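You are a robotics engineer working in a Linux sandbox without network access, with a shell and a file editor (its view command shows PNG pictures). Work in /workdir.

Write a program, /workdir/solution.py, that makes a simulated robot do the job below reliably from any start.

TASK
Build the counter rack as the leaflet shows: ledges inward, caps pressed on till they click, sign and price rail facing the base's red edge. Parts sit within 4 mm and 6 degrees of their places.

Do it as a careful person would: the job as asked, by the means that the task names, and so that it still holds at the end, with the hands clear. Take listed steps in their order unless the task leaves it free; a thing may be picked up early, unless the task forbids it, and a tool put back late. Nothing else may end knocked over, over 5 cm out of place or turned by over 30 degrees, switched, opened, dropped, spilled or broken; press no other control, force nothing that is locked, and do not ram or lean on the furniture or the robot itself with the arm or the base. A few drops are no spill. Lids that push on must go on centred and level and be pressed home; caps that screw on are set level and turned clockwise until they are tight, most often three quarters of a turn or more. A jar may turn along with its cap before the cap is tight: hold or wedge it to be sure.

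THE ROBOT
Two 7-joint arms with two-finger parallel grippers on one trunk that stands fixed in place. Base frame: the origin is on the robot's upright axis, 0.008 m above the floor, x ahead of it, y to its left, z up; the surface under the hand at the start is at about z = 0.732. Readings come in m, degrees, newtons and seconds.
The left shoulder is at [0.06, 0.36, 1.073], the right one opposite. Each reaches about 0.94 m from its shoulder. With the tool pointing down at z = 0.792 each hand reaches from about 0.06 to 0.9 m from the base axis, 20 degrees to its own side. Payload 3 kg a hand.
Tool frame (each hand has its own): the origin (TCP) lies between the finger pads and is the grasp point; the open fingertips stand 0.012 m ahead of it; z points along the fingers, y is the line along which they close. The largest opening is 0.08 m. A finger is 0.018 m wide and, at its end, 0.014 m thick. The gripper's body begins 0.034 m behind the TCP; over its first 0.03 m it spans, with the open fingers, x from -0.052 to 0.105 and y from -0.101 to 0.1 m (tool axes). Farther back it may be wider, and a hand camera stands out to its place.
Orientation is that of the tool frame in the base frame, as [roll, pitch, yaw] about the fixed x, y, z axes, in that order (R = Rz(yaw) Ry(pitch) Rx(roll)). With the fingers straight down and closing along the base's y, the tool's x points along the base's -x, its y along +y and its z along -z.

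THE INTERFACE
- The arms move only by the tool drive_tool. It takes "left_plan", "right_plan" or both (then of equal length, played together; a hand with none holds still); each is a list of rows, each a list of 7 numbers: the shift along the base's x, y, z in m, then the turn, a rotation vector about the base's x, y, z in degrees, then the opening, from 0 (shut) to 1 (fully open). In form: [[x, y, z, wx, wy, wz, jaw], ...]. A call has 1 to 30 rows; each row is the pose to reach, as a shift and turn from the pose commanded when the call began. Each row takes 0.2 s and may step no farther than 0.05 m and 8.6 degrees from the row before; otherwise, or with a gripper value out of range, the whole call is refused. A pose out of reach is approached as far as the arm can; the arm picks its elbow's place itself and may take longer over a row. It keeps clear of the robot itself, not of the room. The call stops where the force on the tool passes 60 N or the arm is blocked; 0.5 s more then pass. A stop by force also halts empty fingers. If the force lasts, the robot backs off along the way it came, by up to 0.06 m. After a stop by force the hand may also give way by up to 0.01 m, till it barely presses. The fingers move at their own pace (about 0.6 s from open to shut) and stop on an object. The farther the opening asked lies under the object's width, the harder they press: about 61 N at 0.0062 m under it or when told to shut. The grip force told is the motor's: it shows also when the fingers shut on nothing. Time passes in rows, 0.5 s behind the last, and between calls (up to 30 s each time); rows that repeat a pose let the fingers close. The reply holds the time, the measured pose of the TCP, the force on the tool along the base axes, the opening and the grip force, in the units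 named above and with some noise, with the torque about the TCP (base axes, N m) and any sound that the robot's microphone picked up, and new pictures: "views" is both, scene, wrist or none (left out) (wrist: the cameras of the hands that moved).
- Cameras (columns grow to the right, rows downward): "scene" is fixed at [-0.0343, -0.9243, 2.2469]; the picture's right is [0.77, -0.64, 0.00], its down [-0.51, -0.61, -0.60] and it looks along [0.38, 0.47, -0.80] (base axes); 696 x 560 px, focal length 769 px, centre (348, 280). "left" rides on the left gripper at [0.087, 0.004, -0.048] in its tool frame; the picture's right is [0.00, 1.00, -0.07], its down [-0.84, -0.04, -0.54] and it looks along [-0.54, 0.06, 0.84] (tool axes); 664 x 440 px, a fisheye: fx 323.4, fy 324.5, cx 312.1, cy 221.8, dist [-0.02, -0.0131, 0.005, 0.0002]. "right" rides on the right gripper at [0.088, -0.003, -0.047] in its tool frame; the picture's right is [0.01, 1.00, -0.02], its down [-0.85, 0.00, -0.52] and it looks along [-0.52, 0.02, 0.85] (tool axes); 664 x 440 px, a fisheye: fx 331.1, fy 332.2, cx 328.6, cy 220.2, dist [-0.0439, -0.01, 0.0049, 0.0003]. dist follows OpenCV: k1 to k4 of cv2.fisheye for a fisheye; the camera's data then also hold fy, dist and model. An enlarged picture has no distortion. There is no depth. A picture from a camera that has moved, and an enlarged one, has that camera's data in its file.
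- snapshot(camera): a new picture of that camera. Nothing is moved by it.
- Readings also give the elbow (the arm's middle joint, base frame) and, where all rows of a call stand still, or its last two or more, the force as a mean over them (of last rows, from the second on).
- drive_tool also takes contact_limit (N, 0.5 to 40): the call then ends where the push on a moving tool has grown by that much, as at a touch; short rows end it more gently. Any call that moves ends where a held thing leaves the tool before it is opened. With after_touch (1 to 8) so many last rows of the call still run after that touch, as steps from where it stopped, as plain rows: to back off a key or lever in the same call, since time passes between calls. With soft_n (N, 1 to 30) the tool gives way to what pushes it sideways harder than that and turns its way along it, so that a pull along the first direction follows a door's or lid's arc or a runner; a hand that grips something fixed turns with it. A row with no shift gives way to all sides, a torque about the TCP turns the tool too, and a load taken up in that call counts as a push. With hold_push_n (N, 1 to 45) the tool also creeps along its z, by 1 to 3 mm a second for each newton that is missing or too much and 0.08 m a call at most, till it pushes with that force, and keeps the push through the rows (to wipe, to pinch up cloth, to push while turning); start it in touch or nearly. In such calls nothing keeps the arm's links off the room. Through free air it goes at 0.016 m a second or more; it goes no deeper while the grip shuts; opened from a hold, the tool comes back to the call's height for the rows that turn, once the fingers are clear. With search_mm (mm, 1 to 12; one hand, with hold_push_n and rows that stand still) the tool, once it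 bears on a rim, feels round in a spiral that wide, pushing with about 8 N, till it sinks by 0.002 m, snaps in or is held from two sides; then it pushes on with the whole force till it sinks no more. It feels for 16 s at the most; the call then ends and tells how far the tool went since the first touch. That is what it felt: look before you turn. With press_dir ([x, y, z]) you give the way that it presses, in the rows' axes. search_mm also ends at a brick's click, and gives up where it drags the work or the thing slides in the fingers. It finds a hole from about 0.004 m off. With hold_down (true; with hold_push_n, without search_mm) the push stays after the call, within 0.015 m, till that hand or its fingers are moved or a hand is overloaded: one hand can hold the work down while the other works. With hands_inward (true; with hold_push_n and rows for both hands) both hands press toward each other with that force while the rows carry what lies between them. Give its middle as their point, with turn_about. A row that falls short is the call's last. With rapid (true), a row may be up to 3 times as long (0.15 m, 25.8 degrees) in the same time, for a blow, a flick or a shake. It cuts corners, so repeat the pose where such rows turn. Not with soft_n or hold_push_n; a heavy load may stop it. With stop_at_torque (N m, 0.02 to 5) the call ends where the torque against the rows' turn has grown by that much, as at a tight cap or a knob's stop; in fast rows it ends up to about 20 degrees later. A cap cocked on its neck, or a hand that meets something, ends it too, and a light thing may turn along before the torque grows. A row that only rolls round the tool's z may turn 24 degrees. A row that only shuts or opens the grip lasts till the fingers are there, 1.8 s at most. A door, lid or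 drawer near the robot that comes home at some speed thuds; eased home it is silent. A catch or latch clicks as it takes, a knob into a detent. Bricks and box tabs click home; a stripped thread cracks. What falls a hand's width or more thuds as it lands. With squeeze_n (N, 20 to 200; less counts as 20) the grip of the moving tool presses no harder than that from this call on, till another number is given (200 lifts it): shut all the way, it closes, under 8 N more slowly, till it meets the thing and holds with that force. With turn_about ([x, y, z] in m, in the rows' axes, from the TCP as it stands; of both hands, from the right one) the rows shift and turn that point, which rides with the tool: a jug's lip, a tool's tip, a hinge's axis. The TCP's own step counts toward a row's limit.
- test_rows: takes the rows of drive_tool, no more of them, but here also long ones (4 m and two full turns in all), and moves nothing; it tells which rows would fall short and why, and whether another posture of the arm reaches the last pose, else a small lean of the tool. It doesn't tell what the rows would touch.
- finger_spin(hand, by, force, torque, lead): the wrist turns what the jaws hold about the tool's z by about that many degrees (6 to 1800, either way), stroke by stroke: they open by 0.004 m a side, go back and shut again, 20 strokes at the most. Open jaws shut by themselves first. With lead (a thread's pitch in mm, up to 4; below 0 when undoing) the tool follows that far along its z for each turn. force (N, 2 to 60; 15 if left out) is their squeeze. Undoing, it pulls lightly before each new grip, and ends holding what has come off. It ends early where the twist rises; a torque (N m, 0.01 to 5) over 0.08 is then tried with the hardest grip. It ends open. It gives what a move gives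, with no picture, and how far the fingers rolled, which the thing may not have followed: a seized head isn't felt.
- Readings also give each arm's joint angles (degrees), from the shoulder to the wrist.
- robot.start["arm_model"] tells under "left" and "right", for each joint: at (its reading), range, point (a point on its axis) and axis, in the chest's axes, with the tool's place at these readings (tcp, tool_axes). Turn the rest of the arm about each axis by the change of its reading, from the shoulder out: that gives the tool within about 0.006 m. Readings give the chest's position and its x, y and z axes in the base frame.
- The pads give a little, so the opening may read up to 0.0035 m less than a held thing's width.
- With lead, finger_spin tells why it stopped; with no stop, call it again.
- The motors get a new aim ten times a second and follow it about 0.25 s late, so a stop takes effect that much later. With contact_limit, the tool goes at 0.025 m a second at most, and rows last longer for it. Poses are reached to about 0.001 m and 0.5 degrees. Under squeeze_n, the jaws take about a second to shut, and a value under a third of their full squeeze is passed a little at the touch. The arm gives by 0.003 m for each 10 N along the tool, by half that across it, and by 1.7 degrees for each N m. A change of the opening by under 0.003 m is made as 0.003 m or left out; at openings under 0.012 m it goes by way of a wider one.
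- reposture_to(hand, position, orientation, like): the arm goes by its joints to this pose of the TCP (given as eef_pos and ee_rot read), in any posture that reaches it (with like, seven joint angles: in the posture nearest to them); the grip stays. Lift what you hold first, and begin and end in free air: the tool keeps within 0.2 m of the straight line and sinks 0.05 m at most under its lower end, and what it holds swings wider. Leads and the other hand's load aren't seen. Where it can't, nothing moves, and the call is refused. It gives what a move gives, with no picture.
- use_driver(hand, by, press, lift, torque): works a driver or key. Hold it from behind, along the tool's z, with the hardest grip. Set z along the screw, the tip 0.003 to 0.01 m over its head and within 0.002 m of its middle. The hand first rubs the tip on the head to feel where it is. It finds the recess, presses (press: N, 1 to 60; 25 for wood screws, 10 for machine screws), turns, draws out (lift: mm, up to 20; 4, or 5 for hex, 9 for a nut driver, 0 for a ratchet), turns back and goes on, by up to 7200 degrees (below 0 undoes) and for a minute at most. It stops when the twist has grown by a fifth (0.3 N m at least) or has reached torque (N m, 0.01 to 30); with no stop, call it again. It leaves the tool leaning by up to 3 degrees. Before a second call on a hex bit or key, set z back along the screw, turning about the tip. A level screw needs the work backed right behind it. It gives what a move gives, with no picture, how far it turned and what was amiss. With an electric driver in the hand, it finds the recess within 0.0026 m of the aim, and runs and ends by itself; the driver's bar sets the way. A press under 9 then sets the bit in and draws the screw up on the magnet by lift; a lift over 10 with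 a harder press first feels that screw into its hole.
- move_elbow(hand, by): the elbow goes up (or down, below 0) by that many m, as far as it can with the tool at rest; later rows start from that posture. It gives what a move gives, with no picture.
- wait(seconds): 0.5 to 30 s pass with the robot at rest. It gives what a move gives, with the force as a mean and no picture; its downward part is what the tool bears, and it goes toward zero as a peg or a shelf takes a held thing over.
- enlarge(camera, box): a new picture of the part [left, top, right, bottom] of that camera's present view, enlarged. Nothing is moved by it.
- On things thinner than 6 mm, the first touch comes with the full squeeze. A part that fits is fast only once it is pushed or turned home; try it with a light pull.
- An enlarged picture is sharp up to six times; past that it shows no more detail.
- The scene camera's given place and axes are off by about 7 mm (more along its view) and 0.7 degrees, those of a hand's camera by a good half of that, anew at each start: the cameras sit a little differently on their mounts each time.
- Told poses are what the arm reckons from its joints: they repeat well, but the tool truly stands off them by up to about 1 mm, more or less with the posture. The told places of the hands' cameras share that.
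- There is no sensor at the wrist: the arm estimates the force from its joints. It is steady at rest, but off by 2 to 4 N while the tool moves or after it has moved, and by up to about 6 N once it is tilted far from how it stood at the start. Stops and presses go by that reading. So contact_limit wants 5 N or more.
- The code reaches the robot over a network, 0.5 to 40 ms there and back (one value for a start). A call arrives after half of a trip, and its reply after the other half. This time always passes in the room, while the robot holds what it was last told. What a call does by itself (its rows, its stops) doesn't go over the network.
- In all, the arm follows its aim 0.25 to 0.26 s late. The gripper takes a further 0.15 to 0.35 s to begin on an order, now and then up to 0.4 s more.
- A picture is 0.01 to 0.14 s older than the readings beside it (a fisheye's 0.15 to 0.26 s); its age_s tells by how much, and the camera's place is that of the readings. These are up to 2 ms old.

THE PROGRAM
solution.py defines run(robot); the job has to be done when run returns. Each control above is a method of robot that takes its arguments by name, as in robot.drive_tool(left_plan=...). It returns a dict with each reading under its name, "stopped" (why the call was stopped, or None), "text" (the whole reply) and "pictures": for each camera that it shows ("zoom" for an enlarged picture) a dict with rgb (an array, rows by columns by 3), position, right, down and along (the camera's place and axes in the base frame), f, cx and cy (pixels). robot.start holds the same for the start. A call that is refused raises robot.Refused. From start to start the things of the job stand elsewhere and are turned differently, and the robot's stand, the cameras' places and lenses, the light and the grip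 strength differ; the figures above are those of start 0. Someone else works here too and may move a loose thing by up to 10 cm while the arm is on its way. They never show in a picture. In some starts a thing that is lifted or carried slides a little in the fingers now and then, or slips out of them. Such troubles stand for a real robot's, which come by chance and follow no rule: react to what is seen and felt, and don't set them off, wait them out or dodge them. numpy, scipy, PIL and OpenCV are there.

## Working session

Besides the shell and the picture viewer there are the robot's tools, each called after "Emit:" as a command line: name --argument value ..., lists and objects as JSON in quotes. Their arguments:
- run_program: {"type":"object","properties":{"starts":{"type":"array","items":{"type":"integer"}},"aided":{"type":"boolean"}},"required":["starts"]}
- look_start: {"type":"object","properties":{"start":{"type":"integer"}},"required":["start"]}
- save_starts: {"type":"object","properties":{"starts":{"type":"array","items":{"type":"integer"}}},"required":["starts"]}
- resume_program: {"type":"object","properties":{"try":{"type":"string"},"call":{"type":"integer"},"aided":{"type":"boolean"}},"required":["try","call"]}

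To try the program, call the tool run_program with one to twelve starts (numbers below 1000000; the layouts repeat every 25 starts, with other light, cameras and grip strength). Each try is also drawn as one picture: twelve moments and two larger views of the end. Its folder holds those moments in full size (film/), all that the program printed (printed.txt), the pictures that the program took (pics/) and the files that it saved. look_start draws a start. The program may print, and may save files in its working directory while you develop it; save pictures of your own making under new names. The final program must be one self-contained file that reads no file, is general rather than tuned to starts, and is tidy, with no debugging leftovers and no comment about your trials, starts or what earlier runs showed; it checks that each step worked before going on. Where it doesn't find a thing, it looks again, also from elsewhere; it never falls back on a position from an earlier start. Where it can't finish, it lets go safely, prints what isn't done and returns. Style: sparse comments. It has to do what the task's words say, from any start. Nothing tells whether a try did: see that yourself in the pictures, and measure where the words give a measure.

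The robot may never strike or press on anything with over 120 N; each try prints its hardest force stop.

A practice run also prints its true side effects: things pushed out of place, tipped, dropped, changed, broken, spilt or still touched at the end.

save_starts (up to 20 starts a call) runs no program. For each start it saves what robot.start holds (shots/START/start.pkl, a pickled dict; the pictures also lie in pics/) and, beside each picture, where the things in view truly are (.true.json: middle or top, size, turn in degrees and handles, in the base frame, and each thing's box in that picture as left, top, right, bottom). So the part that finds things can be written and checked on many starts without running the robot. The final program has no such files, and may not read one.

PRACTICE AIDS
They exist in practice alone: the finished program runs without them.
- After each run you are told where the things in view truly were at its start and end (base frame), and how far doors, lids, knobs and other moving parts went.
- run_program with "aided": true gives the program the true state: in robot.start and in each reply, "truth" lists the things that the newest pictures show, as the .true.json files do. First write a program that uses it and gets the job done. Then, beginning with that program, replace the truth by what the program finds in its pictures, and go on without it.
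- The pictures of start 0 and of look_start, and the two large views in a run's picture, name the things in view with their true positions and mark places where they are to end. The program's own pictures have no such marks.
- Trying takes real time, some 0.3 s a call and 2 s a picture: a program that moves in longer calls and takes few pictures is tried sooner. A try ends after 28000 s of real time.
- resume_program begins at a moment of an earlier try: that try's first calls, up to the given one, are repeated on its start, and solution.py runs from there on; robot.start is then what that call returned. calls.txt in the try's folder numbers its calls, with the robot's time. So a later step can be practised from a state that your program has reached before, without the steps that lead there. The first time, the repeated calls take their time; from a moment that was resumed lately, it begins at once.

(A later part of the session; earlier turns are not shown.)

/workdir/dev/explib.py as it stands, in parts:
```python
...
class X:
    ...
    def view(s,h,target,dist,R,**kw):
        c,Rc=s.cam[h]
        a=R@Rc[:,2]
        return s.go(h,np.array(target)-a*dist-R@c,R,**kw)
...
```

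View /workdir/pics/m1.png

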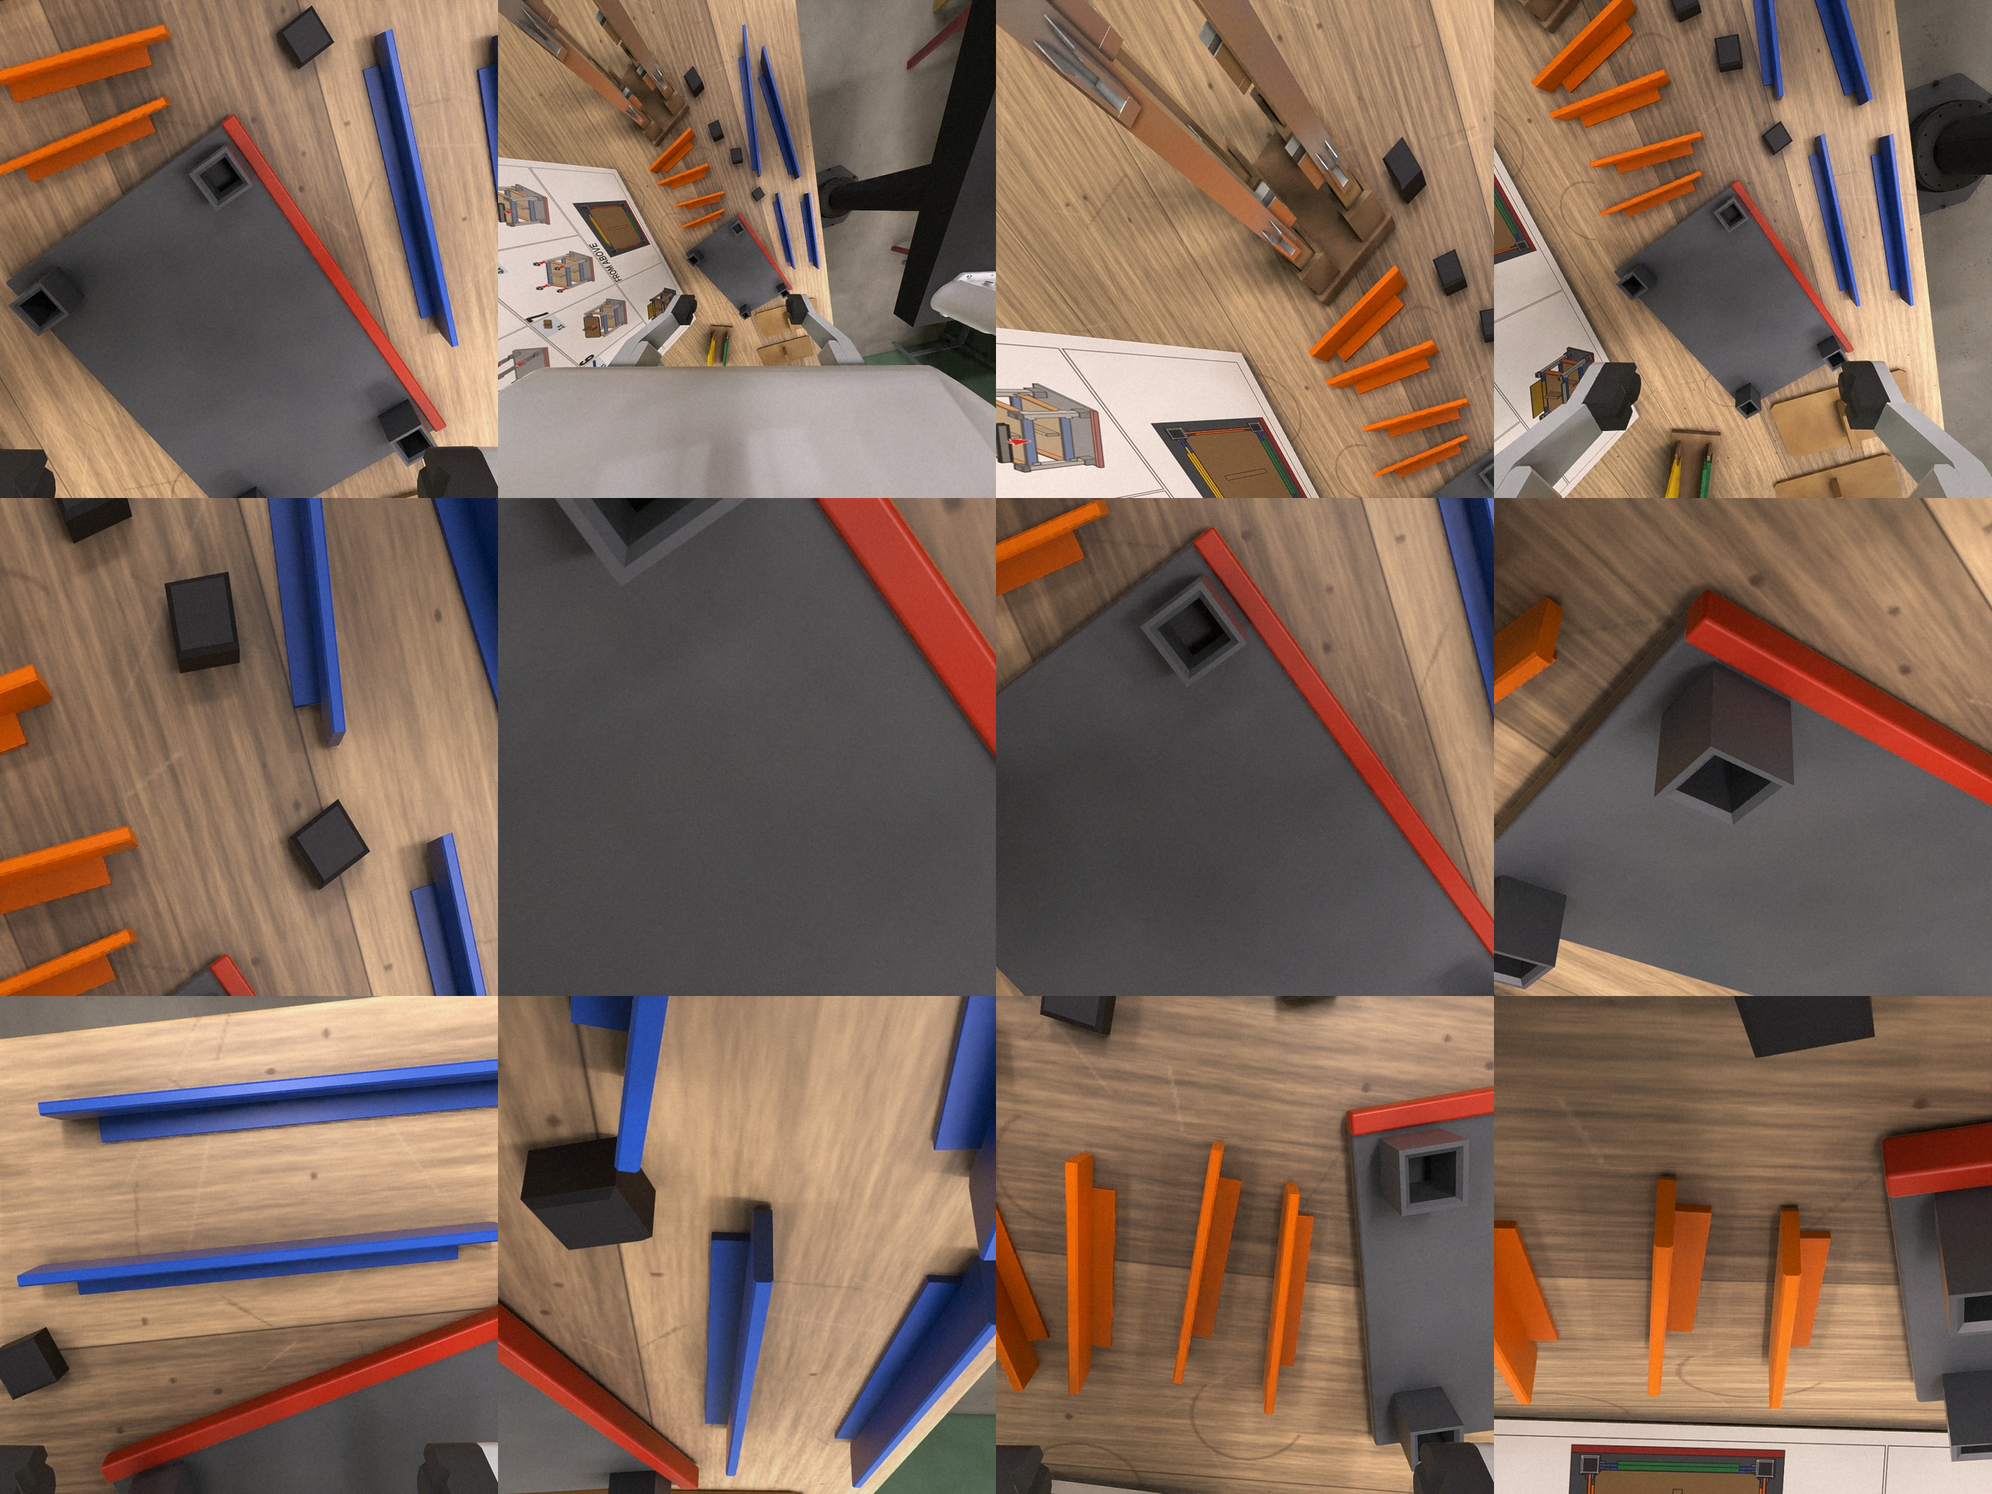

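View /workdir/pics/m2.png

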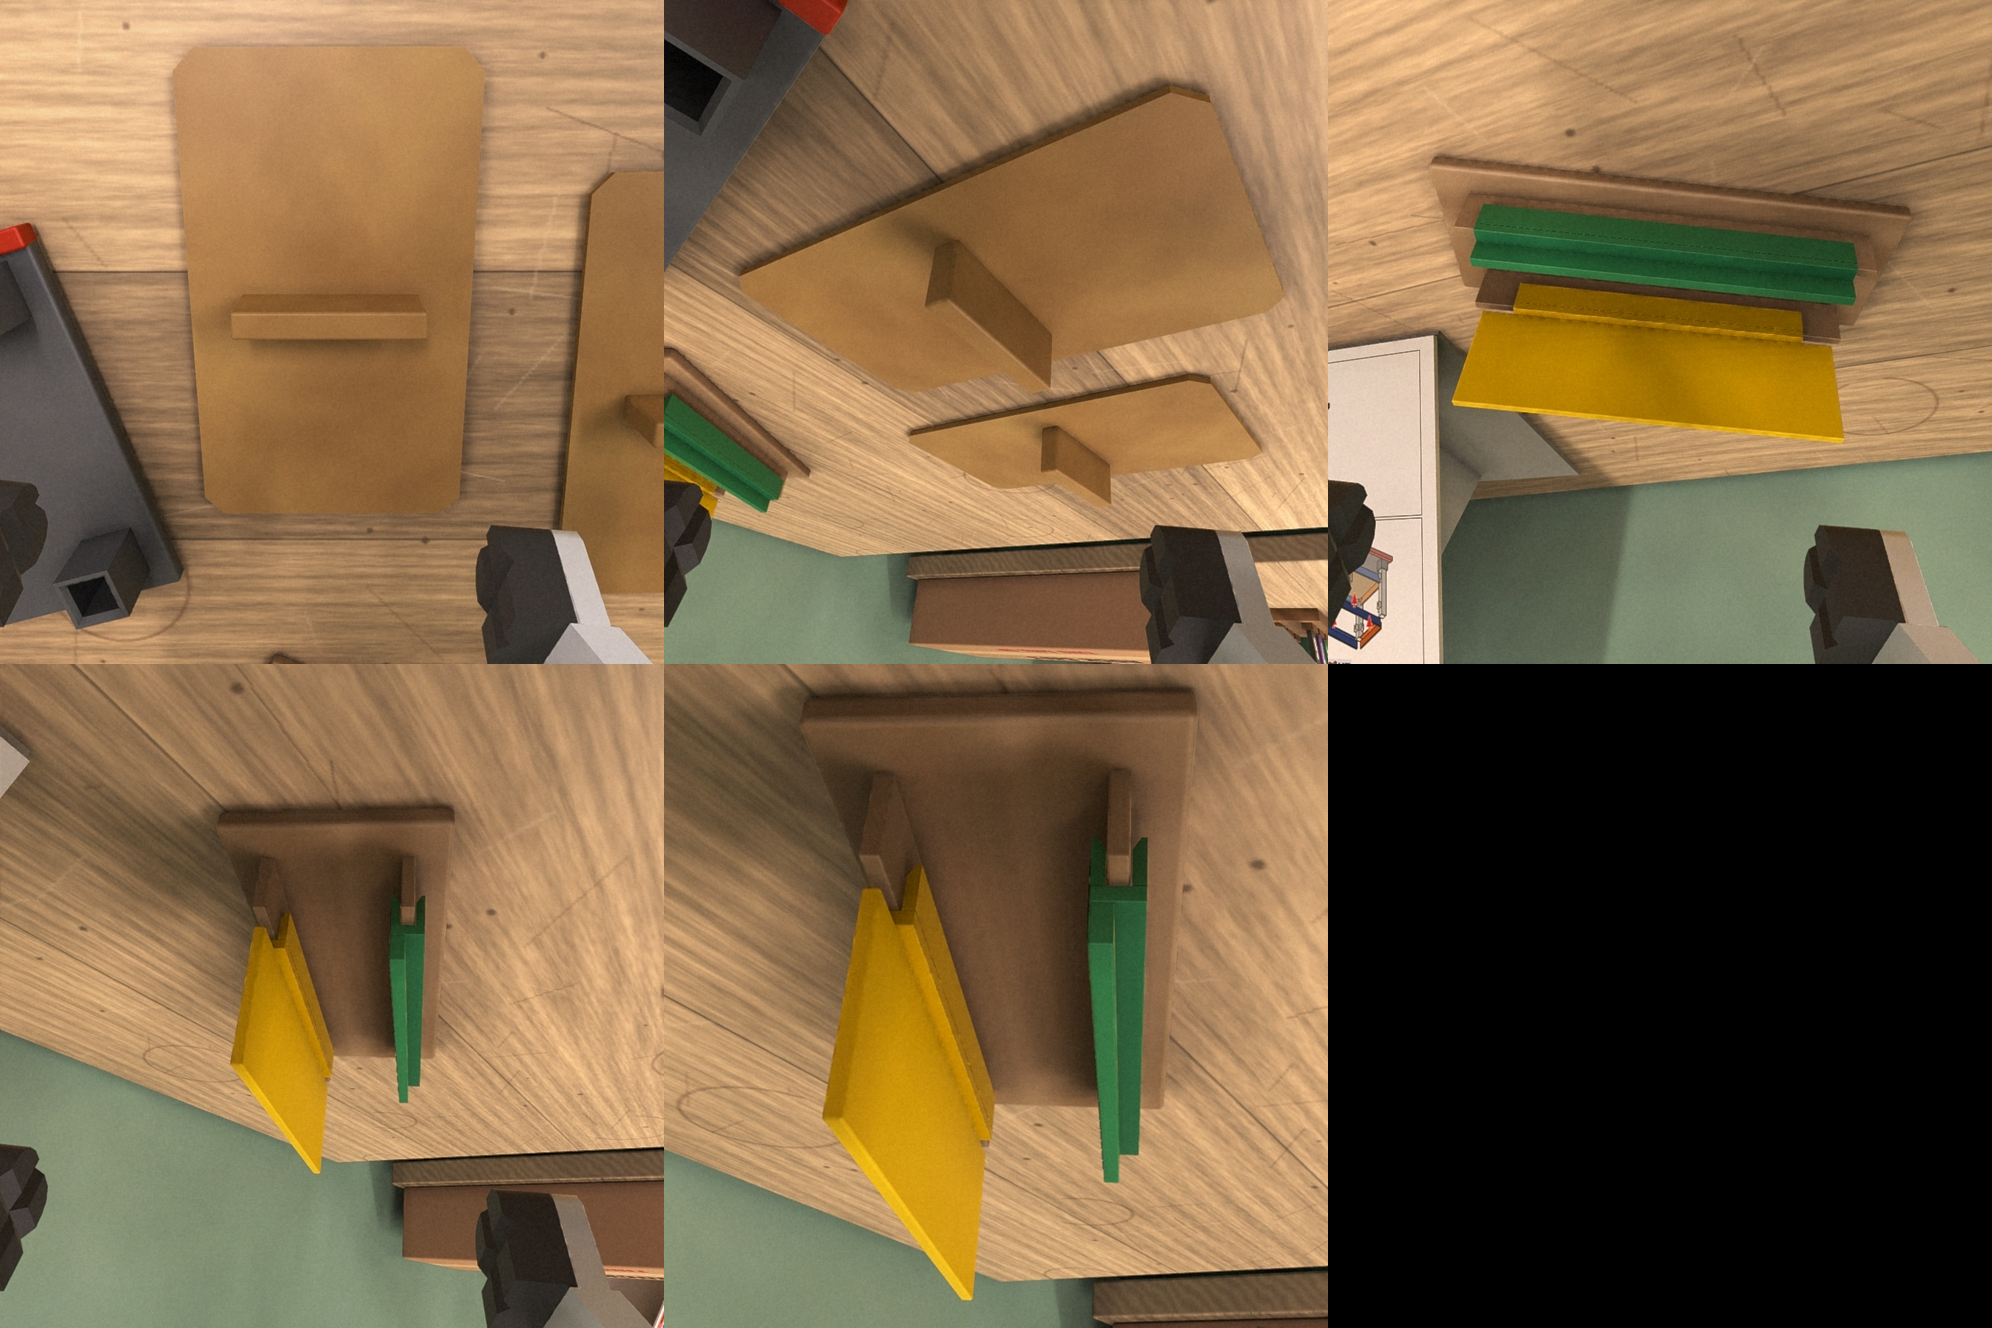

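```bash
cd /workdir; mkdir -p src; cat > src/a_core.py <<'E'
"""Builds the counter rack: posts, two tiers of beams and boards, caps, price rail and sign."""
import itertools

import cv2
import numpy as np
from scipy import ndimage
from scipy.optimize import least_squares
from scipy.spatial import ConvexHull
from scipy.spatial.transform import Rotation

MM = 1e-3
HANDS = ("left", "right")
EX, EY, EZ = np.eye(3)


class Trouble(Exception):
    """A step did not work."""


# ---------------------------------------------------------------- poses

def pose(rot=None, at=(0, 0, 0)):
    T = np.eye(4)
    if rot is not None:
        T[:3, :3] = rot
    T[:3, 3] = at
    return T


def shift(x=0.0, y=0.0, z=0.0):
    return pose(at=(x, y, z))


def turn(axis, degrees):
    return pose(Rotation.from_rotvec(np.asarray(axis) * np.radians(degrees)).as_matrix())


def twist(v):
    """Pose from a shift (m) and a rotation vector (rad)."""
    return pose(cv2.Rodrigues(np.array(v[3:6], float))[0], v[:3])


def inv(T):
    return pose(T[:3, :3].T, -T[:3, :3].T @ T[:3, 3])


def apply(T, points):
    return np.asarray(points) @ T[:3, :3].T + T[:3, 3]


def rotvec(R):
    return Rotation.from_matrix(R).as_rotvec()


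def apart(A, B):
    """Distance (m) and angle (degrees) between two poses."""
    cos = (np.trace(A[:3, :3].T @ B[:3, :3]) - 1) / 2
    return np.linalg.norm(A[:3, 3] - B[:3, 3]), np.degrees(np.arccos(np.clip(cos, -1, 1)))


def yaw_of(T):
    return np.degrees(np.arctan2(T[1, 0], T[0, 0]))


def tilt_of(T):
    return np.degrees(np.arccos(np.clip(T[2, 2], -1, 1)))


def upright(x, y, z, yaw):
    return shift(x, y, z) @ turn(EZ, yaw)


def raised(T, by):
    return shift(z=by) @ T


def wrap(angle, period=360):
    return (angle + period / 2) % period - period / 2


def unit(v):
    return v / np.maximum(np.linalg.norm(v, axis=-1, keepdims=True), 1e-12)


# ---------------------------------------------------------------- cameras

def sample(image, uv):
    """Bilinear lookup of any array of pixel positions."""
    flat = np.asarray(uv, np.float32).reshape(-1, 2)
    n = len(flat)
    flat = np.concatenate([flat, np.zeros((1024 - n % 1024, 2), np.float32)]).reshape(-1, 1024, 2)
    out = cv2.remap(image, flat, None, cv2.INTER_LINEAR, borderMode=cv2.BORDER_REPLICATE)
    return out.reshape((-1,) + image.shape[2:])[:n].reshape(uv.shape[:-1] + image.shape[2:])


class View:
    """A picture with its camera; `mount` corrects the camera's told pose."""

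    def __init__(self, picture, mount=np.eye(4), tool=None, width=0.08):
        self.rgb = np.ascontiguousarray(picture["rgb"])
        axes = np.stack([picture[k] for k in ("right", "down", "along")], axis=1)
        u, _, vt = np.linalg.svd(axes)
        self.told = pose(u @ vt, picture["position"])
        self.f = np.array([picture["f"], picture.get("fy", picture["f"])])
        self.c = np.array([picture["cx"], picture["cy"]]) - 0.5
        self.dist = picture["dist"] if picture.get("model") == "fisheye" else None
        self.size = np.array(self.rgb.shape[1::-1])
        self.tool, self.width = tool, width
        self.cache = {}
        self.correct(mount)

    def correct(self, mount):
        self.pose = self.told @ mount
        self.eye = self.pose[:3, 3]

    def project(self, points):
        p = (np.asarray(points) - self.eye) @ self.pose[:3, :3]
        if self.dist is None:
            return p[..., :2] / np.maximum(p[..., 2:], 1e-4) * self.f + self.c
        r = np.maximum(np.linalg.norm(p[..., :2], axis=-1, keepdims=True), 1e-9)
        return p[..., :2] / r * self._bend(np.arctan2(r, p[..., 2:])) * self.f + self.c

    def _bend(self, angle):
        return angle * np.polyval([*self.dist[::-1], 1], np.minimum(angle, 1.5) ** 2)

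    def rays(self, uv):
        q = (np.asarray(uv, float) - self.c) / self.f
        if self.dist is not None:
            r = np.maximum(np.linalg.norm(q, axis=-1, keepdims=True), 1e-9)
            angles = np.linspace(0, 1.4, 1400)
            q = q / r * np.tan(np.interp(r, self._bend(angles), angles))
        return unit(np.concatenate([q, np.ones_like(q[..., :1])], axis=-1)) @ self.pose[:3, :3].T

    def on_level(self, uv, z):
        d = self.rays(uv)
        return self.eye + d * (z - self.eye[2]) / np.minimum(d[..., 2:], -1e-3)

    def inside(self, uv, margin=3):
        ok = np.all((uv > margin) & (uv < self.size - 1 - margin), axis=-1)
        if self.dist is not None:
            ok &= np.linalg.norm((uv - self.c) / self.f, axis=-1) < 0.95
        return ok


class Chart:
    """A level grid, x along its rows and y along its columns, to lay pictures out on."""

    def __init__(self, low, high, step):
        self.low, self.step = np.array(low[:2], float), step
        self.shape = tuple(np.ceil((np.array(high[:2]) - self.low) / step).astype(int))
        self.xy = self.place(np.stack(np.indices(self.shape)[::-1], axis=-1))

    def place(self, uv):
        return self.low + np.asarray(uv)[..., ::-1] * self.step

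    def pixel(self, xy):
        return ((np.asarray(xy)[..., :2] - self.low) / self.step)[..., ::-1]

    def draw(self, view, z, image=None):
        """The picture as if all it shows lay at height z, and where it is valid."""
        points = np.dstack([self.xy, np.full(self.shape, z)])
        uv = view.project(points).astype(np.float32)
        valid = view.inside(uv) & ~behind_hand(view, points)
        return cv2.remap(view.rgb if image is None else image, uv, None, cv2.INTER_LINEAR), valid


def behind_hand(view, points):
    """Which points the camera's own gripper hides."""
    if view.tool is None:
        return np.zeros(points.shape[:-1], bool)
    to_tool = inv(view.tool)
    eye = apply(to_tool, view.eye)
    d = (apply(to_tool, points) - eye).astype(np.float32)
    d[np.abs(d) < 1e-7] = 1e-7
    w = view.width / 2
    boxes = [((-0.03, -0.105, -0.1), (0.023, 0.105, -0.033))]
    for side in (-1, 1):
        boxes.append(((-0.0105, side * (w - 0.0015), -0.012), (0.0105, side * (w + 0.017), 0.0135)))
        boxes.append(((-0.013, side * (w + 0.004), -0.04), (0.013, side * (w + 0.03), -0.004)))
    hidden = np.zeros(points.shape[:-1], bool)
    for a, b in boxes:
        ta, tb = np.float32(a - eye) / d, np.float32(b - eye) / d
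        enter, leave = np.minimum(ta, tb).max(-1), np.maximum(ta, tb).min(-1)
        hidden |= (enter < leave) & (enter < 1) & (leave > 0)
    return hidden


def grain(chart, view, z):
    image, valid = chart.draw(view, z)
    grey = np.log(image.astype(np.float32).mean(2) + 10)
    return cv2.GaussianBlur(grey, (0, 0), 1.0) - cv2.GaussianBlur(grey, (0, 0), 5), valid


def match_grain(chart, a, b, reach, half=16):
    """Patches of one laid-out picture found in another: both places and a weight matrix."""
    (image_a, valid_a), (image_b, valid_b) = a, b
    both = cv2.erode((valid_a & valid_b).astype(np.uint8), np.ones((2 * half + 5,) * 2, np.uint8))
    rim = half + reach + 1
    both[:rim] = both[-rim:] = both[:, :rim] = both[:, -rim:] = 0
    corners = cv2.goodFeaturesToTrack(np.clip(image_a, -0.08, 0.08), 160, 0.001, half, mask=both, blockSize=11)
    found = []
    for u, v in [] if corners is None else corners[:, 0].astype(int):
        patch = image_a[v - half:v + half + 1, u - half:u + half + 1]
        r = half + reach
        score = cv2.matchTemplate(image_b[v - r:v + r + 1, u - r:u + r + 1], patch, cv2.TM_CCOEFF_NORMED)
        _, best, _, (i, j) = cv2.minMaxLoc(score)
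        if best < 0.7 or not (0 < i < 2 * reach and 0 < j < 2 * reach):
            continue
        s = score[j - 1:j + 2, i - 1:i + 2].astype(float)
        cross = (s[2, 2] + s[0, 0] - s[0, 2] - s[2, 0]) / 4
        curve = -np.array([[s[1, 0] + s[1, 2] - 2 * best, cross], [cross, s[0, 1] + s[2, 1] - 2 * best]])
        values, axes = np.linalg.eigh(curve)
        if values[0] < 0.01:
            continue
        fine = np.linalg.solve(curve, [(s[1, 2] - s[1, 0]) / 2, (s[2, 1] - s[0, 1]) / 2])
        weight = (axes * np.sqrt(np.minimum(values / 0.15, 1))).T[:, ::-1]
        found.append((chart.place([u, v]), chart.place(np.array([u + i - reach, v + j - reach]) + fine), weight))
    return found


def calibrate(views, centre, z):
    """Camera mount and bench height that make the bench's grain agree between the views."""
    x = np.array([0, 0, 0, 0, 0, 0, z], float)
    prior = np.array([4 * MM] * 3 + [np.radians(0.4)] * 3)
    for step, reach, spread in ((1.2 * MM, 26, 1.5 * MM), (0.6 * MM, 8, 0.4 * MM), (0.5 * MM, 4, 0.2 * MM)):
        chart = Chart(np.array(centre[:2]) - 0.2, np.array(centre[:2]) + 0.2, step)
        laid = [grain(chart, v, x[6]) for v in views]
        pairs = []
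        for i, j in itertools.combinations(range(len(views)), 2):
            found = match_grain(chart, laid[i], laid[j], reach)
            if found:
                a, b, weight = (np.array(k) for k in zip(*found))
                level = np.full((len(a), 1), x[6])
                pairs.append((views[i], views[i].project(np.hstack([a, level])),
                              views[j], views[j].project(np.hstack([b, level])), weight))
        if len(pairs) < len(views):
            raise Trouble("the bench shows too little grain to check the camera by")

        def misses(x):
            for v in views:
                v.correct(twist(x))
            return np.concatenate([np.einsum("nij,nj->ni", w, (a.on_level(p, x[6]) - b.on_level(q, x[6]))[:, :2])
                                   for a, p, b, q, w in pairs])

        for width in (4 * spread, 2 * spread, spread, spread):
            trust = 1 / (1 + (misses(x) ** 2).sum(1, keepdims=True) / (2 * width) ** 2)
            x = least_squares(lambda x: np.append(misses(x) * trust / width, 3 * x[:6] / prior), x, x_scale=MM).x
        left = np.linalg.norm(misses(x), axis=1)
    return twist(x), x[6], left
E
cat > dev/t_cal.py <<'E'
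import sys,pickle,time
exec(open('src/a_core.py').read())
np.set_printoptions(precision=3,suppress=True,linewidth=150)
L=pickle.load(open('runs/005_start1/log.pkl','rb'))
M={}
for h,c in (('right',(0.68,-0.1)),('left',(0.64,0.25))):
  for zoom in (False,True):
    ps=[p for p in L if p['hand']==h and p['tag']=='cal' and (p['zoom'] is not None)==zoom]
    V=[View(p,tool=pose(p['poses'][h][1],p['poses'][h][0])) for p in ps]
    if zoom:
        for v in V:
            T=inv(v.tool)@v.told; print(T[:3,3]*1e3,np.degrees(rotvec(T[:3,:3])))
    t=time.time()
    m,z,left=calibrate(V,c,0.735)
    print(h,zoom,m[:3,3]*1e3,np.degrees(rotvec(m[:3,:3])),z,len(left),np.percentile(left,[25,50,75,90])*1e3,time.time()-t)
    M[h]=m
pickle.dump(M,open('dev/mount1.pkl','wb'))
E
python3 dev/t_cal.py
```

```text
right False [2.88  0.524 0.964] [-0.073  0.255  0.425] 0.7464556594524036 847 [0.206 0.353 0.548 0.832] 9.237362146377563
[ 89.1   3.1 -47.9] [-24.763 -25.047  87.709]
[ 88.898   3.074 -48.258] [-24.704 -25.022  87.624]
[ 88.896   2.883 -47.812] [-24.654 -25.147  87.667]
[ 89.111   3.121 -48.163] [-24.546 -24.907  87.666]
[ 88.771   3.312 -47.976] [-24.703 -25.063  87.726]
[ 89.205   3.047 -47.962] [-24.74  -25.016  87.734]
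[ 88.944   2.801 -48.167] [-24.723 -25.031  87.643]
[ 88.79    3.164 -47.933] [-24.546 -25.205  87.673]
right True [2.181 0.229 0.591] [-0.079  0.319  0.496] 0.7465342073524951 1552 [0.233 0.397 0.632 0.949] 7.996915578842163
left False [ 2.502 -0.636  2.408] [ 0.3    0.481 -0.398] 0.7470558508201718 708 [0.234 0.429 0.795 1.162] 7.563475131988525
[ 93.3   6.2 -50.7] [-27.383 -28.542  81.568]
[ 92.8     5.67  -50.714] [-27.396 -28.422  81.505]
[ 93.186   6.098 -50.544] [-27.292 -28.659  81.584]
[ 93.123   5.902 -50.495] [-27.236 -28.401  81.519]
[ 93.096   5.7   -50.578] [-27.351 -28.522  81.6  ]
[ 93.044   5.81  -50.687] [-27.382 -28.436  81.588]
[ 93.227   5.92  -50.602] [-27.409 -28.473  81.513]
left True [ 2.018 -0.73   4.084] [ 0.32   0.518 -0.486] 0.7470328351457592 1354 [0.196 0.356 0.645 1.109] 6.724936008453369
```

```bash
cd /workdir; cat > dev/t_cal2.py <<'E'
import sys,pickle,time
exec(open('src/a_core.py').read())
np.set_printoptions(precision=2,suppress=True,linewidth=150)
L=pickle.load(open('runs/005_start1/log.pkl','rb'))
M=pickle.load(open('dev/mount1.pkl','rb'))
h,c='right',(0.68,-0.1)
ps=[p for p in L if p['hand']==h and p['tag']=='cal']
V=[View(p,M[h],tool=pose(p['poses'][h][1],p['poses'][h][0])) for p in ps]
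z=0.7463
chart=Chart(np.array(c)-.2,np.array(c)+.2,.5e-3)
laid=[grain(chart,v,z) for v in V]
pairs=[]
for i,j in itertools.combinations(range(len(V)),2):
    f=match_grain(chart,laid[i],laid[j],5)
    if f:
        a,b,w=(np.array(k) for k in zip(*f)); lv=np.full((len(a),1),z)
        if j==i+1 and i%2==0: print('same pose',len(a),np.median(a-b,0)*1e3,np.median(np.linalg.norm(a-b,axis=1))*1e3, np.median(V[i].project(np.hstack([a,lv]))-V[i].project(np.hstack([b,lv])),0), (V[i].eye-V[j].eye)*1e3)
        pairs.append((V[i],V[i].project(np.hstack([a,lv])),V[j],V[j].project(np.hstack([b,lv])),w))
def misses(x):
    for k,v in enumerate(V): v.correct(M[h]@twist(x[6*k:6*k+6]))
    return np.concatenate([np.einsum("nij,nj->ni", w, (a.on_level(p, z) - b.on_level(q, z))[:, :2]) for a, p, b, q, w in pairs])
x=np.zeros(6*len(V))
for wd in (.4e-3,.2e-3,.1e-3):
    tr=1/(1+(misses(x)**2).sum(1,keepdims=True)/(2*wd)**2)
    x=least_squares(lambda x:np.append(misses(x)*tr/wd,x/np.tile([.5e-3]*3+[1.5e-3]*3,len(V))),x,x_scale=1e-3,max_nfev=4).x
    print(np.percentile(np.linalg.norm(misses(x),axis=1),[25,50,75,90])*1e3)
X=x.reshape(-1,6); print(np.hstack([X[:,:3]*1e3,np.degrees(X[:,3:])]))
E
python3 dev/t_cal2.py
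```

```text
same pose 91 [-0.35 -0.4 ] 0.7420568876478169 [-0.36 -0.26] [0. 0. 0.]
same pose 97 [-0.32 -0.32] 0.5443422151289402 [-0.32 -0.28] [0. 0. 0.]
same pose 101 [ 0.26 -0.27] 0.478596805531602 [-0.25 -0.25] [0. 0. 0.]
same pose 104 [-0.28  0.26] 0.5061159220762599 [-0.26 -0.24] [0. 0. 0.]
same pose 74 [-0.32 -0.34] 0.6662213739870186 [-0.39 -0.25] [0. 0. 0.]
same pose 108 [-0.21 -0.51] 0.762513532897183 [-0.38 -0.27] [0. 0. 0.]
same pose 105 [-0.4  -0.14] 0.6336124501054279 [-0.19 -0.31] [0. 0. 0.]
same pose 90 [0.32 0.14] 0.48503552379845033 [-0.28 -0.2 ] [ 0. -0. -0.]
[0.16 0.3  0.57 1.08]
[0.13 0.28 0.55 1.11]
[0.12 0.27 0.56 1.12]
[[ 0.02  0.06  0.04  0.06  0.01 -0.09]
 [ 0.61  0.1  -0.03  0.11 -0.14 -0.13]
 [-0.2   0.58  0.26  0.16 -0.01 -0.05]
 [-0.24 -0.14  0.15  0.09 -0.07 -0.05]
 [ 0.71  0.01  0.06  0.02  0.05 -0.  ]
 [ 0.14 -0.21 -0.01  0.03  0.09  0.01]
 [ 0.72  0.4   0.51 -0.05 -0.18 -0.08]
 [ 0.01 -0.2   0.3  -0.12 -0.11 -0.06]
 [ 0.15 -0.12  0.03  0.03 -0.   -0.15]
 [ 0.45  0.06 -0.12  0.1  -0.11 -0.18]
 [-0.29  0.8   0.08  0.15  0.05 -0.13]
 [-0.21  0.87 -0.08  0.21 -0.03 -0.17]
 [ 0.43 -0.77  0.23 -0.05 -0.1  -0.03]
 [ 0.52 -1.    0.17 -0.04 -0.17 -0.04]
 [ 1.38 -0.23  0.31 -0.11 -0.04 -0.  ]
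 [ 0.33 -0.34  0.28 -0.08  0.08  0.06]]
```

```bash
cd /workdir; cat > dev/t_cal3.py <<'E'
import sys,pickle,time
exec(open('src/a_core.py').read())
np.set_printoptions(precision=2,suppress=True,linewidth=150)
L=pickle.load(open('runs/005_start1/log.pkl','rb'))
def cmp(A,B):
    # warp A into B
    g=np.stack(np.indices(B.rgb.shape[:2])[::-1],-1).astype(float)
    uv=A.project(B.eye+B.rays(g)).astype(np.float32)
    W=cv2.remap(A.rgb,uv,None,cv2.INTER_CUBIC)
    a=cv2.GaussianBlur(W[...,1],(0,0),1);b=cv2.GaussianBlur(B.rgb[...,1],(0,0),1.7)
    m=cv2.erode(A.inside(uv).astype(np.uint8),np.ones((41,41)))
    p=cv2.goodFeaturesToTrack(a,150,.02,15,mask=m,blockSize=7)
    q,st,er=cv2.calcOpticalFlowPyrLK(a,b,p,None,winSize=(31,31),maxLevel=1)
    return p[:,0],(q-p)[:,0]
for h in HANDS:
    ps=[p for p in L if p['hand']==h and p['tag']=='cal']
    V=[View(p) for p in ps]
    P,D=[np.concatenate(k) for k in zip(*[cmp(V[i],V[i+1]) for i in range(0,len(V),2)])]
    for r in range(5):
        print([tuple(np.round(np.median(D[(P[:,0]//133==c)&(P[:,1]//133==r)],0).astype(float),2).tolist()) for c in range(5)])
    print()
V=[View(p) for p in L if p['tag']=='base']
for i,j in [(1,4),(1,2),(4,2),(0,4),(0,2),(0,5),(4,5),(4,1)]:
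    P,D=cmp(V[i],V[j]); A=np.c_[np.ones(len(P)),(P-V[j].c)/1000]
    r=least_squares(lambda x:(A@x.reshape(3,2)-D).ravel(),np.zeros(6),loss='cauchy',f_scale=.1)
    print(i,j,V[i].f[0],V[j].f[0],r.x,np.median(abs(r.fun)))
E
python3 dev/t_cal3.py
```

```text
[(3.32, -0.35), (1.61, 0.09), (0.22, -0.25), (0.43, 1.59), (-0.78, 1.29)]
[(1.71, 0.21), (2.81, 1.32), (-2.72, 0.2), (1.9, 0.16), (0.68, 0.12)]
[(0.39, 0.73), (0.72, 0.26), (0.43, 0.33), (0.77, -0.32), (-0.29, 0.41)]
[(0.59, 0.65), (0.5, 0.14), (0.7, 0.26), (0.31, 0.23), (-0.12, 0.27)]
[(0.4, 0.34), (0.38, 0.25), (0.05, 0.06), (0.47, -0.12), (-0.03, 0.16)]

[(0.05, 0.19), (0.38, 0.33), (-0.92, 1.09), (0.3, 0.89), (0.37, 0.4)]
[(0.32, 0.03), (0.69, 0.63), (0.9, 0.55), (0.33, 0.61), (-0.0, 0.59)]
[(0.47, 0.07), (0.83, 0.4), (0.52, 0.55), (0.34, 0.38), (-0.03, 0.72)]
[(0.86, -0.03), (0.83, 0.25), (0.49, 0.07), (0.47, 0.33), (0.33, 0.31)]
[(0.68, 0.41), (0.62, 0.44), (0.55, 0.53), (0.44, 0.3), (0.25, 0.27)]

1 4 634.1 345.1 [ 0.1   0.14 -0.96  0.48  0.5  -0.63] 0.18321717960672568
1 2 634.1 154.8 [ 0.08  0.12 10.85 10.27  1.29  0.26] 0.5730228809222422
4 2 345.1 154.8 [ 0.17  0.25  0.85  1.43 -0.53  0.67] 0.2862024272065467
0 4 332.8 345.1 [ 0.24  0.21 -0.54 -0.7  -0.04 -0.97] 0.22154459796247566
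0 2 332.8 154.8 [0.18 0.3  1.68 0.11 1.41 0.49] 0.1375824969787891
0 5 332.8 901.3 [-0.16  0.28 -0.9   1.02 -1.27 -0.05] 1.289108099894948
4 5 345.1 901.3 [-0.42 -0.15  0.35 -0.71  0.09  0.32] 0.36019967145534115
4 1 345.1 634.1 [-0.24 -0.18 -0.33 -0.5   0.12  0.42] 0.22934539157703365
```

```bash
cd /workdir; sed -i 's/picture\["cy"\]\]) - 0.5/picture["cy"]])/' src/a_core.py; cat > dev/t_cal3.py <<'E'
import sys,pickle,time
exec(open('src/a_core.py').read())
np.set_printoptions(precision=2,suppress=True,linewidth=150)
L=pickle.load(open('runs/005_start1/log.pkl','rb'))
def bp(im,s):
    g=np.log(im.astype(np.float32).mean(2)+10); return cv2.GaussianBlur(g,(0,0),s)-cv2.GaussianBlur(g,(0,0),6)
def cmp(A,B):
    g=np.stack(np.indices(B.rgb.shape[:2])[::-1],-1).astype(float)
    uv=A.project(A.eye+B.rays(g)).astype(np.float32)
    W=cv2.remap(A.rgb,uv,None,cv2.INTER_CUBIC)
    a=bp(W,2);b=bp(B.rgb,2)
    m=cv2.erode(A.inside(uv).astype(np.uint8),np.ones((61,61)),borderValue=0)
    p=cv2.goodFeaturesToTrack(a,150,.02,15,mask=m,blockSize=7)[:,0].astype(int)
    P=[];D=[]
    for u,v in p:
        s=cv2.matchTemplate(b[v-24:v+25,u-24:u+25],a[v-20:v+21,u-20:u+21],cv2.TM_CCOEFF_NORMED)
        _,best,_,(i,j)=cv2.minMaxLoc(s)
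        if best<.9 or not(0<i<8 and 0<j<8): continue
        s=s[j-1:j+2,i-1:i+2].astype(float);cross=(s[2,2]+s[0,0]-s[0,2]-s[2,0])/4
        C=-np.array([[s[1,0]+s[1,2]-2*best,cross],[cross,s[0,1]+s[2,1]-2*best]])
        P.append((u,v));D.append(np.linalg.solve(C,[(s[1,2]-s[1,0])/2,(s[2,1]-s[0,1])/2])+[i-4,j-4])
    return np.array(P),np.array(D)
for h in HANDS:
    ps=[p for p in L if p['hand']==h and p['tag']=='cal']
    V=[View(p) for p in ps]
    P,D=[np.concatenate(k) for k in zip(*[cmp(V[i],V[i+1]) for i in range(0,len(V),2)])]
    for r in range(5):
        print([tuple(np.round(np.median(D[(P[:,0]//133==c)&(P[:,1]//133==r)],0).astype(float),2).tolist()) for c in range(5)])
    print()
V=[View(p) for p in L if p['tag']=='base']
for i,j in [(1,4),(4,2),(0,4),(0,2),(0,5),(4,5),(4,1)]:
    P,D=cmp(V[i],V[j]); A=np.c_[np.ones(len(P)),(P-V[j].c)/1000]
    r=least_squares(lambda x:(A@x.reshape(3,2)-D).ravel(),np.zeros(6),loss='cauchy',f_scale=.1)
    print(i,j,V[i].f[0],V[j].f[0],r.x,np.median(abs(r.fun)),np.median(D,0))
E
python3 dev/t_cal3.py 2>&1 | grep -v -i warn; python3 dev/t_cal.py | grep -v '^\['; python3 dev/t_cal2.py | tail -19
```

```text
[(3.5, 0.13), (0.77, 1.08), (0.8, 1.03), (0.73, 1.11), (0.18, 1.42)]
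[(1.0, 1.06), (1.52, 0.89), (1.06, 1.0), (1.34, 0.92), (-0.07, 0.75)]
[(1.1, 0.89), (0.97, 0.75), (0.88, 0.66), (1.01, 0.65), (-0.1, 1.02)]
[(1.6, 0.79), (0.96, 0.76), (1.43, 0.87), (0.57, 0.52), (0.47, 0.85)]
[(0.99, 0.89), (0.82, 1.05), (0.76, 0.81), (0.47, 0.84), (1.04, 0.99)]

[(1.1, 1.31), (1.19, 1.06), (0.56, 1.09), (0.39, 0.32), (1.12, 0.9)]
[(1.31, 1.23), (1.25, 1.23), (0.94, 1.07), (0.94, 0.76), (1.0, 1.11)]
[(1.05, 0.83), (1.43, 0.78), (1.14, 0.97), (0.79, 0.93), (0.47, 0.93)]
[(1.35, 0.6), (1.4, 1.09), (1.39, 0.65), (0.87, 0.93), (1.1, 0.55)]
[(1.35, 0.78), (1.3, 0.96), (1.2, 1.18), (0.98, 0.61), (0.93, 0.82)]

1 4 634.1 345.1 [-0.05 -0.1   1.51  0.15 -0.36  1.13] 0.05625756004274284 [-0.12 -0.05]
4 2 345.1 154.8 [-0.1  -0.12  1.04  0.94 -0.39  0.82] 0.06824349185956106 [-0.11 -0.14]
0 4 332.8 345.1 [ 0.37  0.45 -0.61 -0.51  0.18 -0.68] 0.16927204958734438 [0.36 0.45]
0 2 332.8 154.8 [ 0.03  0.07 -0.02 -0.08 -0.01 -0.25] 0.03902307443077681 [0.03 0.08]
0 5 332.8 901.3 [ 1.83 -0.76 -0.59 -3.56  0.15 -4.22] 0.38012169779467064 [1.75 1.73]
4 5 345.1 901.3 [ 0.77  0.79 -0.24 -1.    1.01  0.53] 0.23701830265571958 [0.31 0.56]
4 1 345.1 634.1 [ 0.19  0.23 -0.4  -0.26  0.01 -0.35] 0.12985879173079273 [0.21 0.24]
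right False [3.01  0.622 1.014] [-0.144  0.322  0.416] 0.7464544527778496 830 [0.207 0.352 0.548 0.843] 9.288314819335938
right True [2.321 0.326 0.632] [-0.104  0.338  0.493] 0.7464959249367813 1545 [0.225 0.39  0.631 0.935] 7.782965660095215
left False [ 2.663 -0.51   2.408] [ 0.229  0.548 -0.399] 0.7470497980580068 705 [0.238 0.434 0.794 1.163] 7.4902942180633545
left True [ 2.132 -0.674  4.013] [ 0.282  0.547 -0.488] 0.7470253311868641 1361 [0.192 0.348 0.639 1.097] 6.35782527923584
[0.19 0.34 0.59 1.07]
[0.14 0.29 0.56 1.11]
[0.13 0.27 0.56 1.14]
[[ 0.13  0.11  0.04  0.03  0.04 -0.09]
 [ 0.5   0.07 -0.04  0.1  -0.12 -0.13]
 [-0.2   0.61  0.24  0.12  0.03 -0.03]
 [-0.17 -0.03  0.15  0.11 -0.08 -0.04]
 [ 0.64 -0.05  0.1  -0.02  0.1   0.02]
 [ 0.25 -0.2  -0.02  0.03  0.08  0.02]
 [ 0.63  0.33  0.57 -0.1  -0.13 -0.09]
 [ 0.11 -0.13  0.3  -0.11 -0.13 -0.06]
 [ 0.29  0.05 -0.03  0.02  0.01 -0.15]
 [ 0.37 -0.02 -0.11  0.08 -0.1  -0.18]
 [-0.29  0.81  0.1   0.12  0.09 -0.12]
 [-0.21  0.87 -0.08  0.21 -0.03 -0.17]
 [ 0.46 -0.64  0.16 -0.07 -0.08 -0.01]
 [ 0.47 -0.96  0.13 -0.03 -0.16 -0.02]
 [ 1.41 -0.04  0.36 -0.12 -0.   -0.01]
 [ 0.41 -0.26  0.27 -0.07  0.07  0.05]]
```

```bash
cd /workdir; sed -i 's/picture\["cy"\]\])$/picture["cy"]]) - 0.5/' src/a_core.py; cat > dev/t_cal2.py <<'E'
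import sys,pickle,time
exec(open('src/a_core.py').read())
np.set_printoptions(precision=2,suppress=True,linewidth=150)
L=pickle.load(open('runs/005_start1/log.pkl','rb'))
M=pickle.load(open('dev/mount1.pkl','rb'))
h,c='right',(0.68,-0.1)
ps=[p for p in L if p['hand']==h and p['tag']=='cal' and p['zoom']]
V=[View(p,M[h],tool=pose(p['poses'][h][1],p['poses'][h][0])) for p in ps]
z=0.7465
chart=Chart(np.array(c)-.2,np.array(c)+.2,.5e-3)
laid=[grain(chart,v,z) for v in V]
out=[]
for i,j in [(0,1),(1,2),(2,3),(5,6)]:
    f=match_grain(chart,laid[i],laid[j],5)
    im=np.dstack([np.clip(128+laid[k][0]*1500,0,255) for k in (i,j,j)]).astype(np.uint8).copy()
    for a,b,w in f:
        p=chart.pixel(a);q=p+(chart.pixel(b)-p)*20
        cv2.circle(im,tuple(p.astype(int)),3,(0,255,0),-1);cv2.line(im,tuple(p.astype(int)),tuple(q.astype(int)),(0,0,0),2)
    out.append(im[60:-60,60:-60])
cv2.imwrite('pics/m1.png',np.vstack([np.hstack(out[:2]),np.hstack(out[2:])]))
E
python3 dev/t_cal2.py
```

```text
(no output)
```

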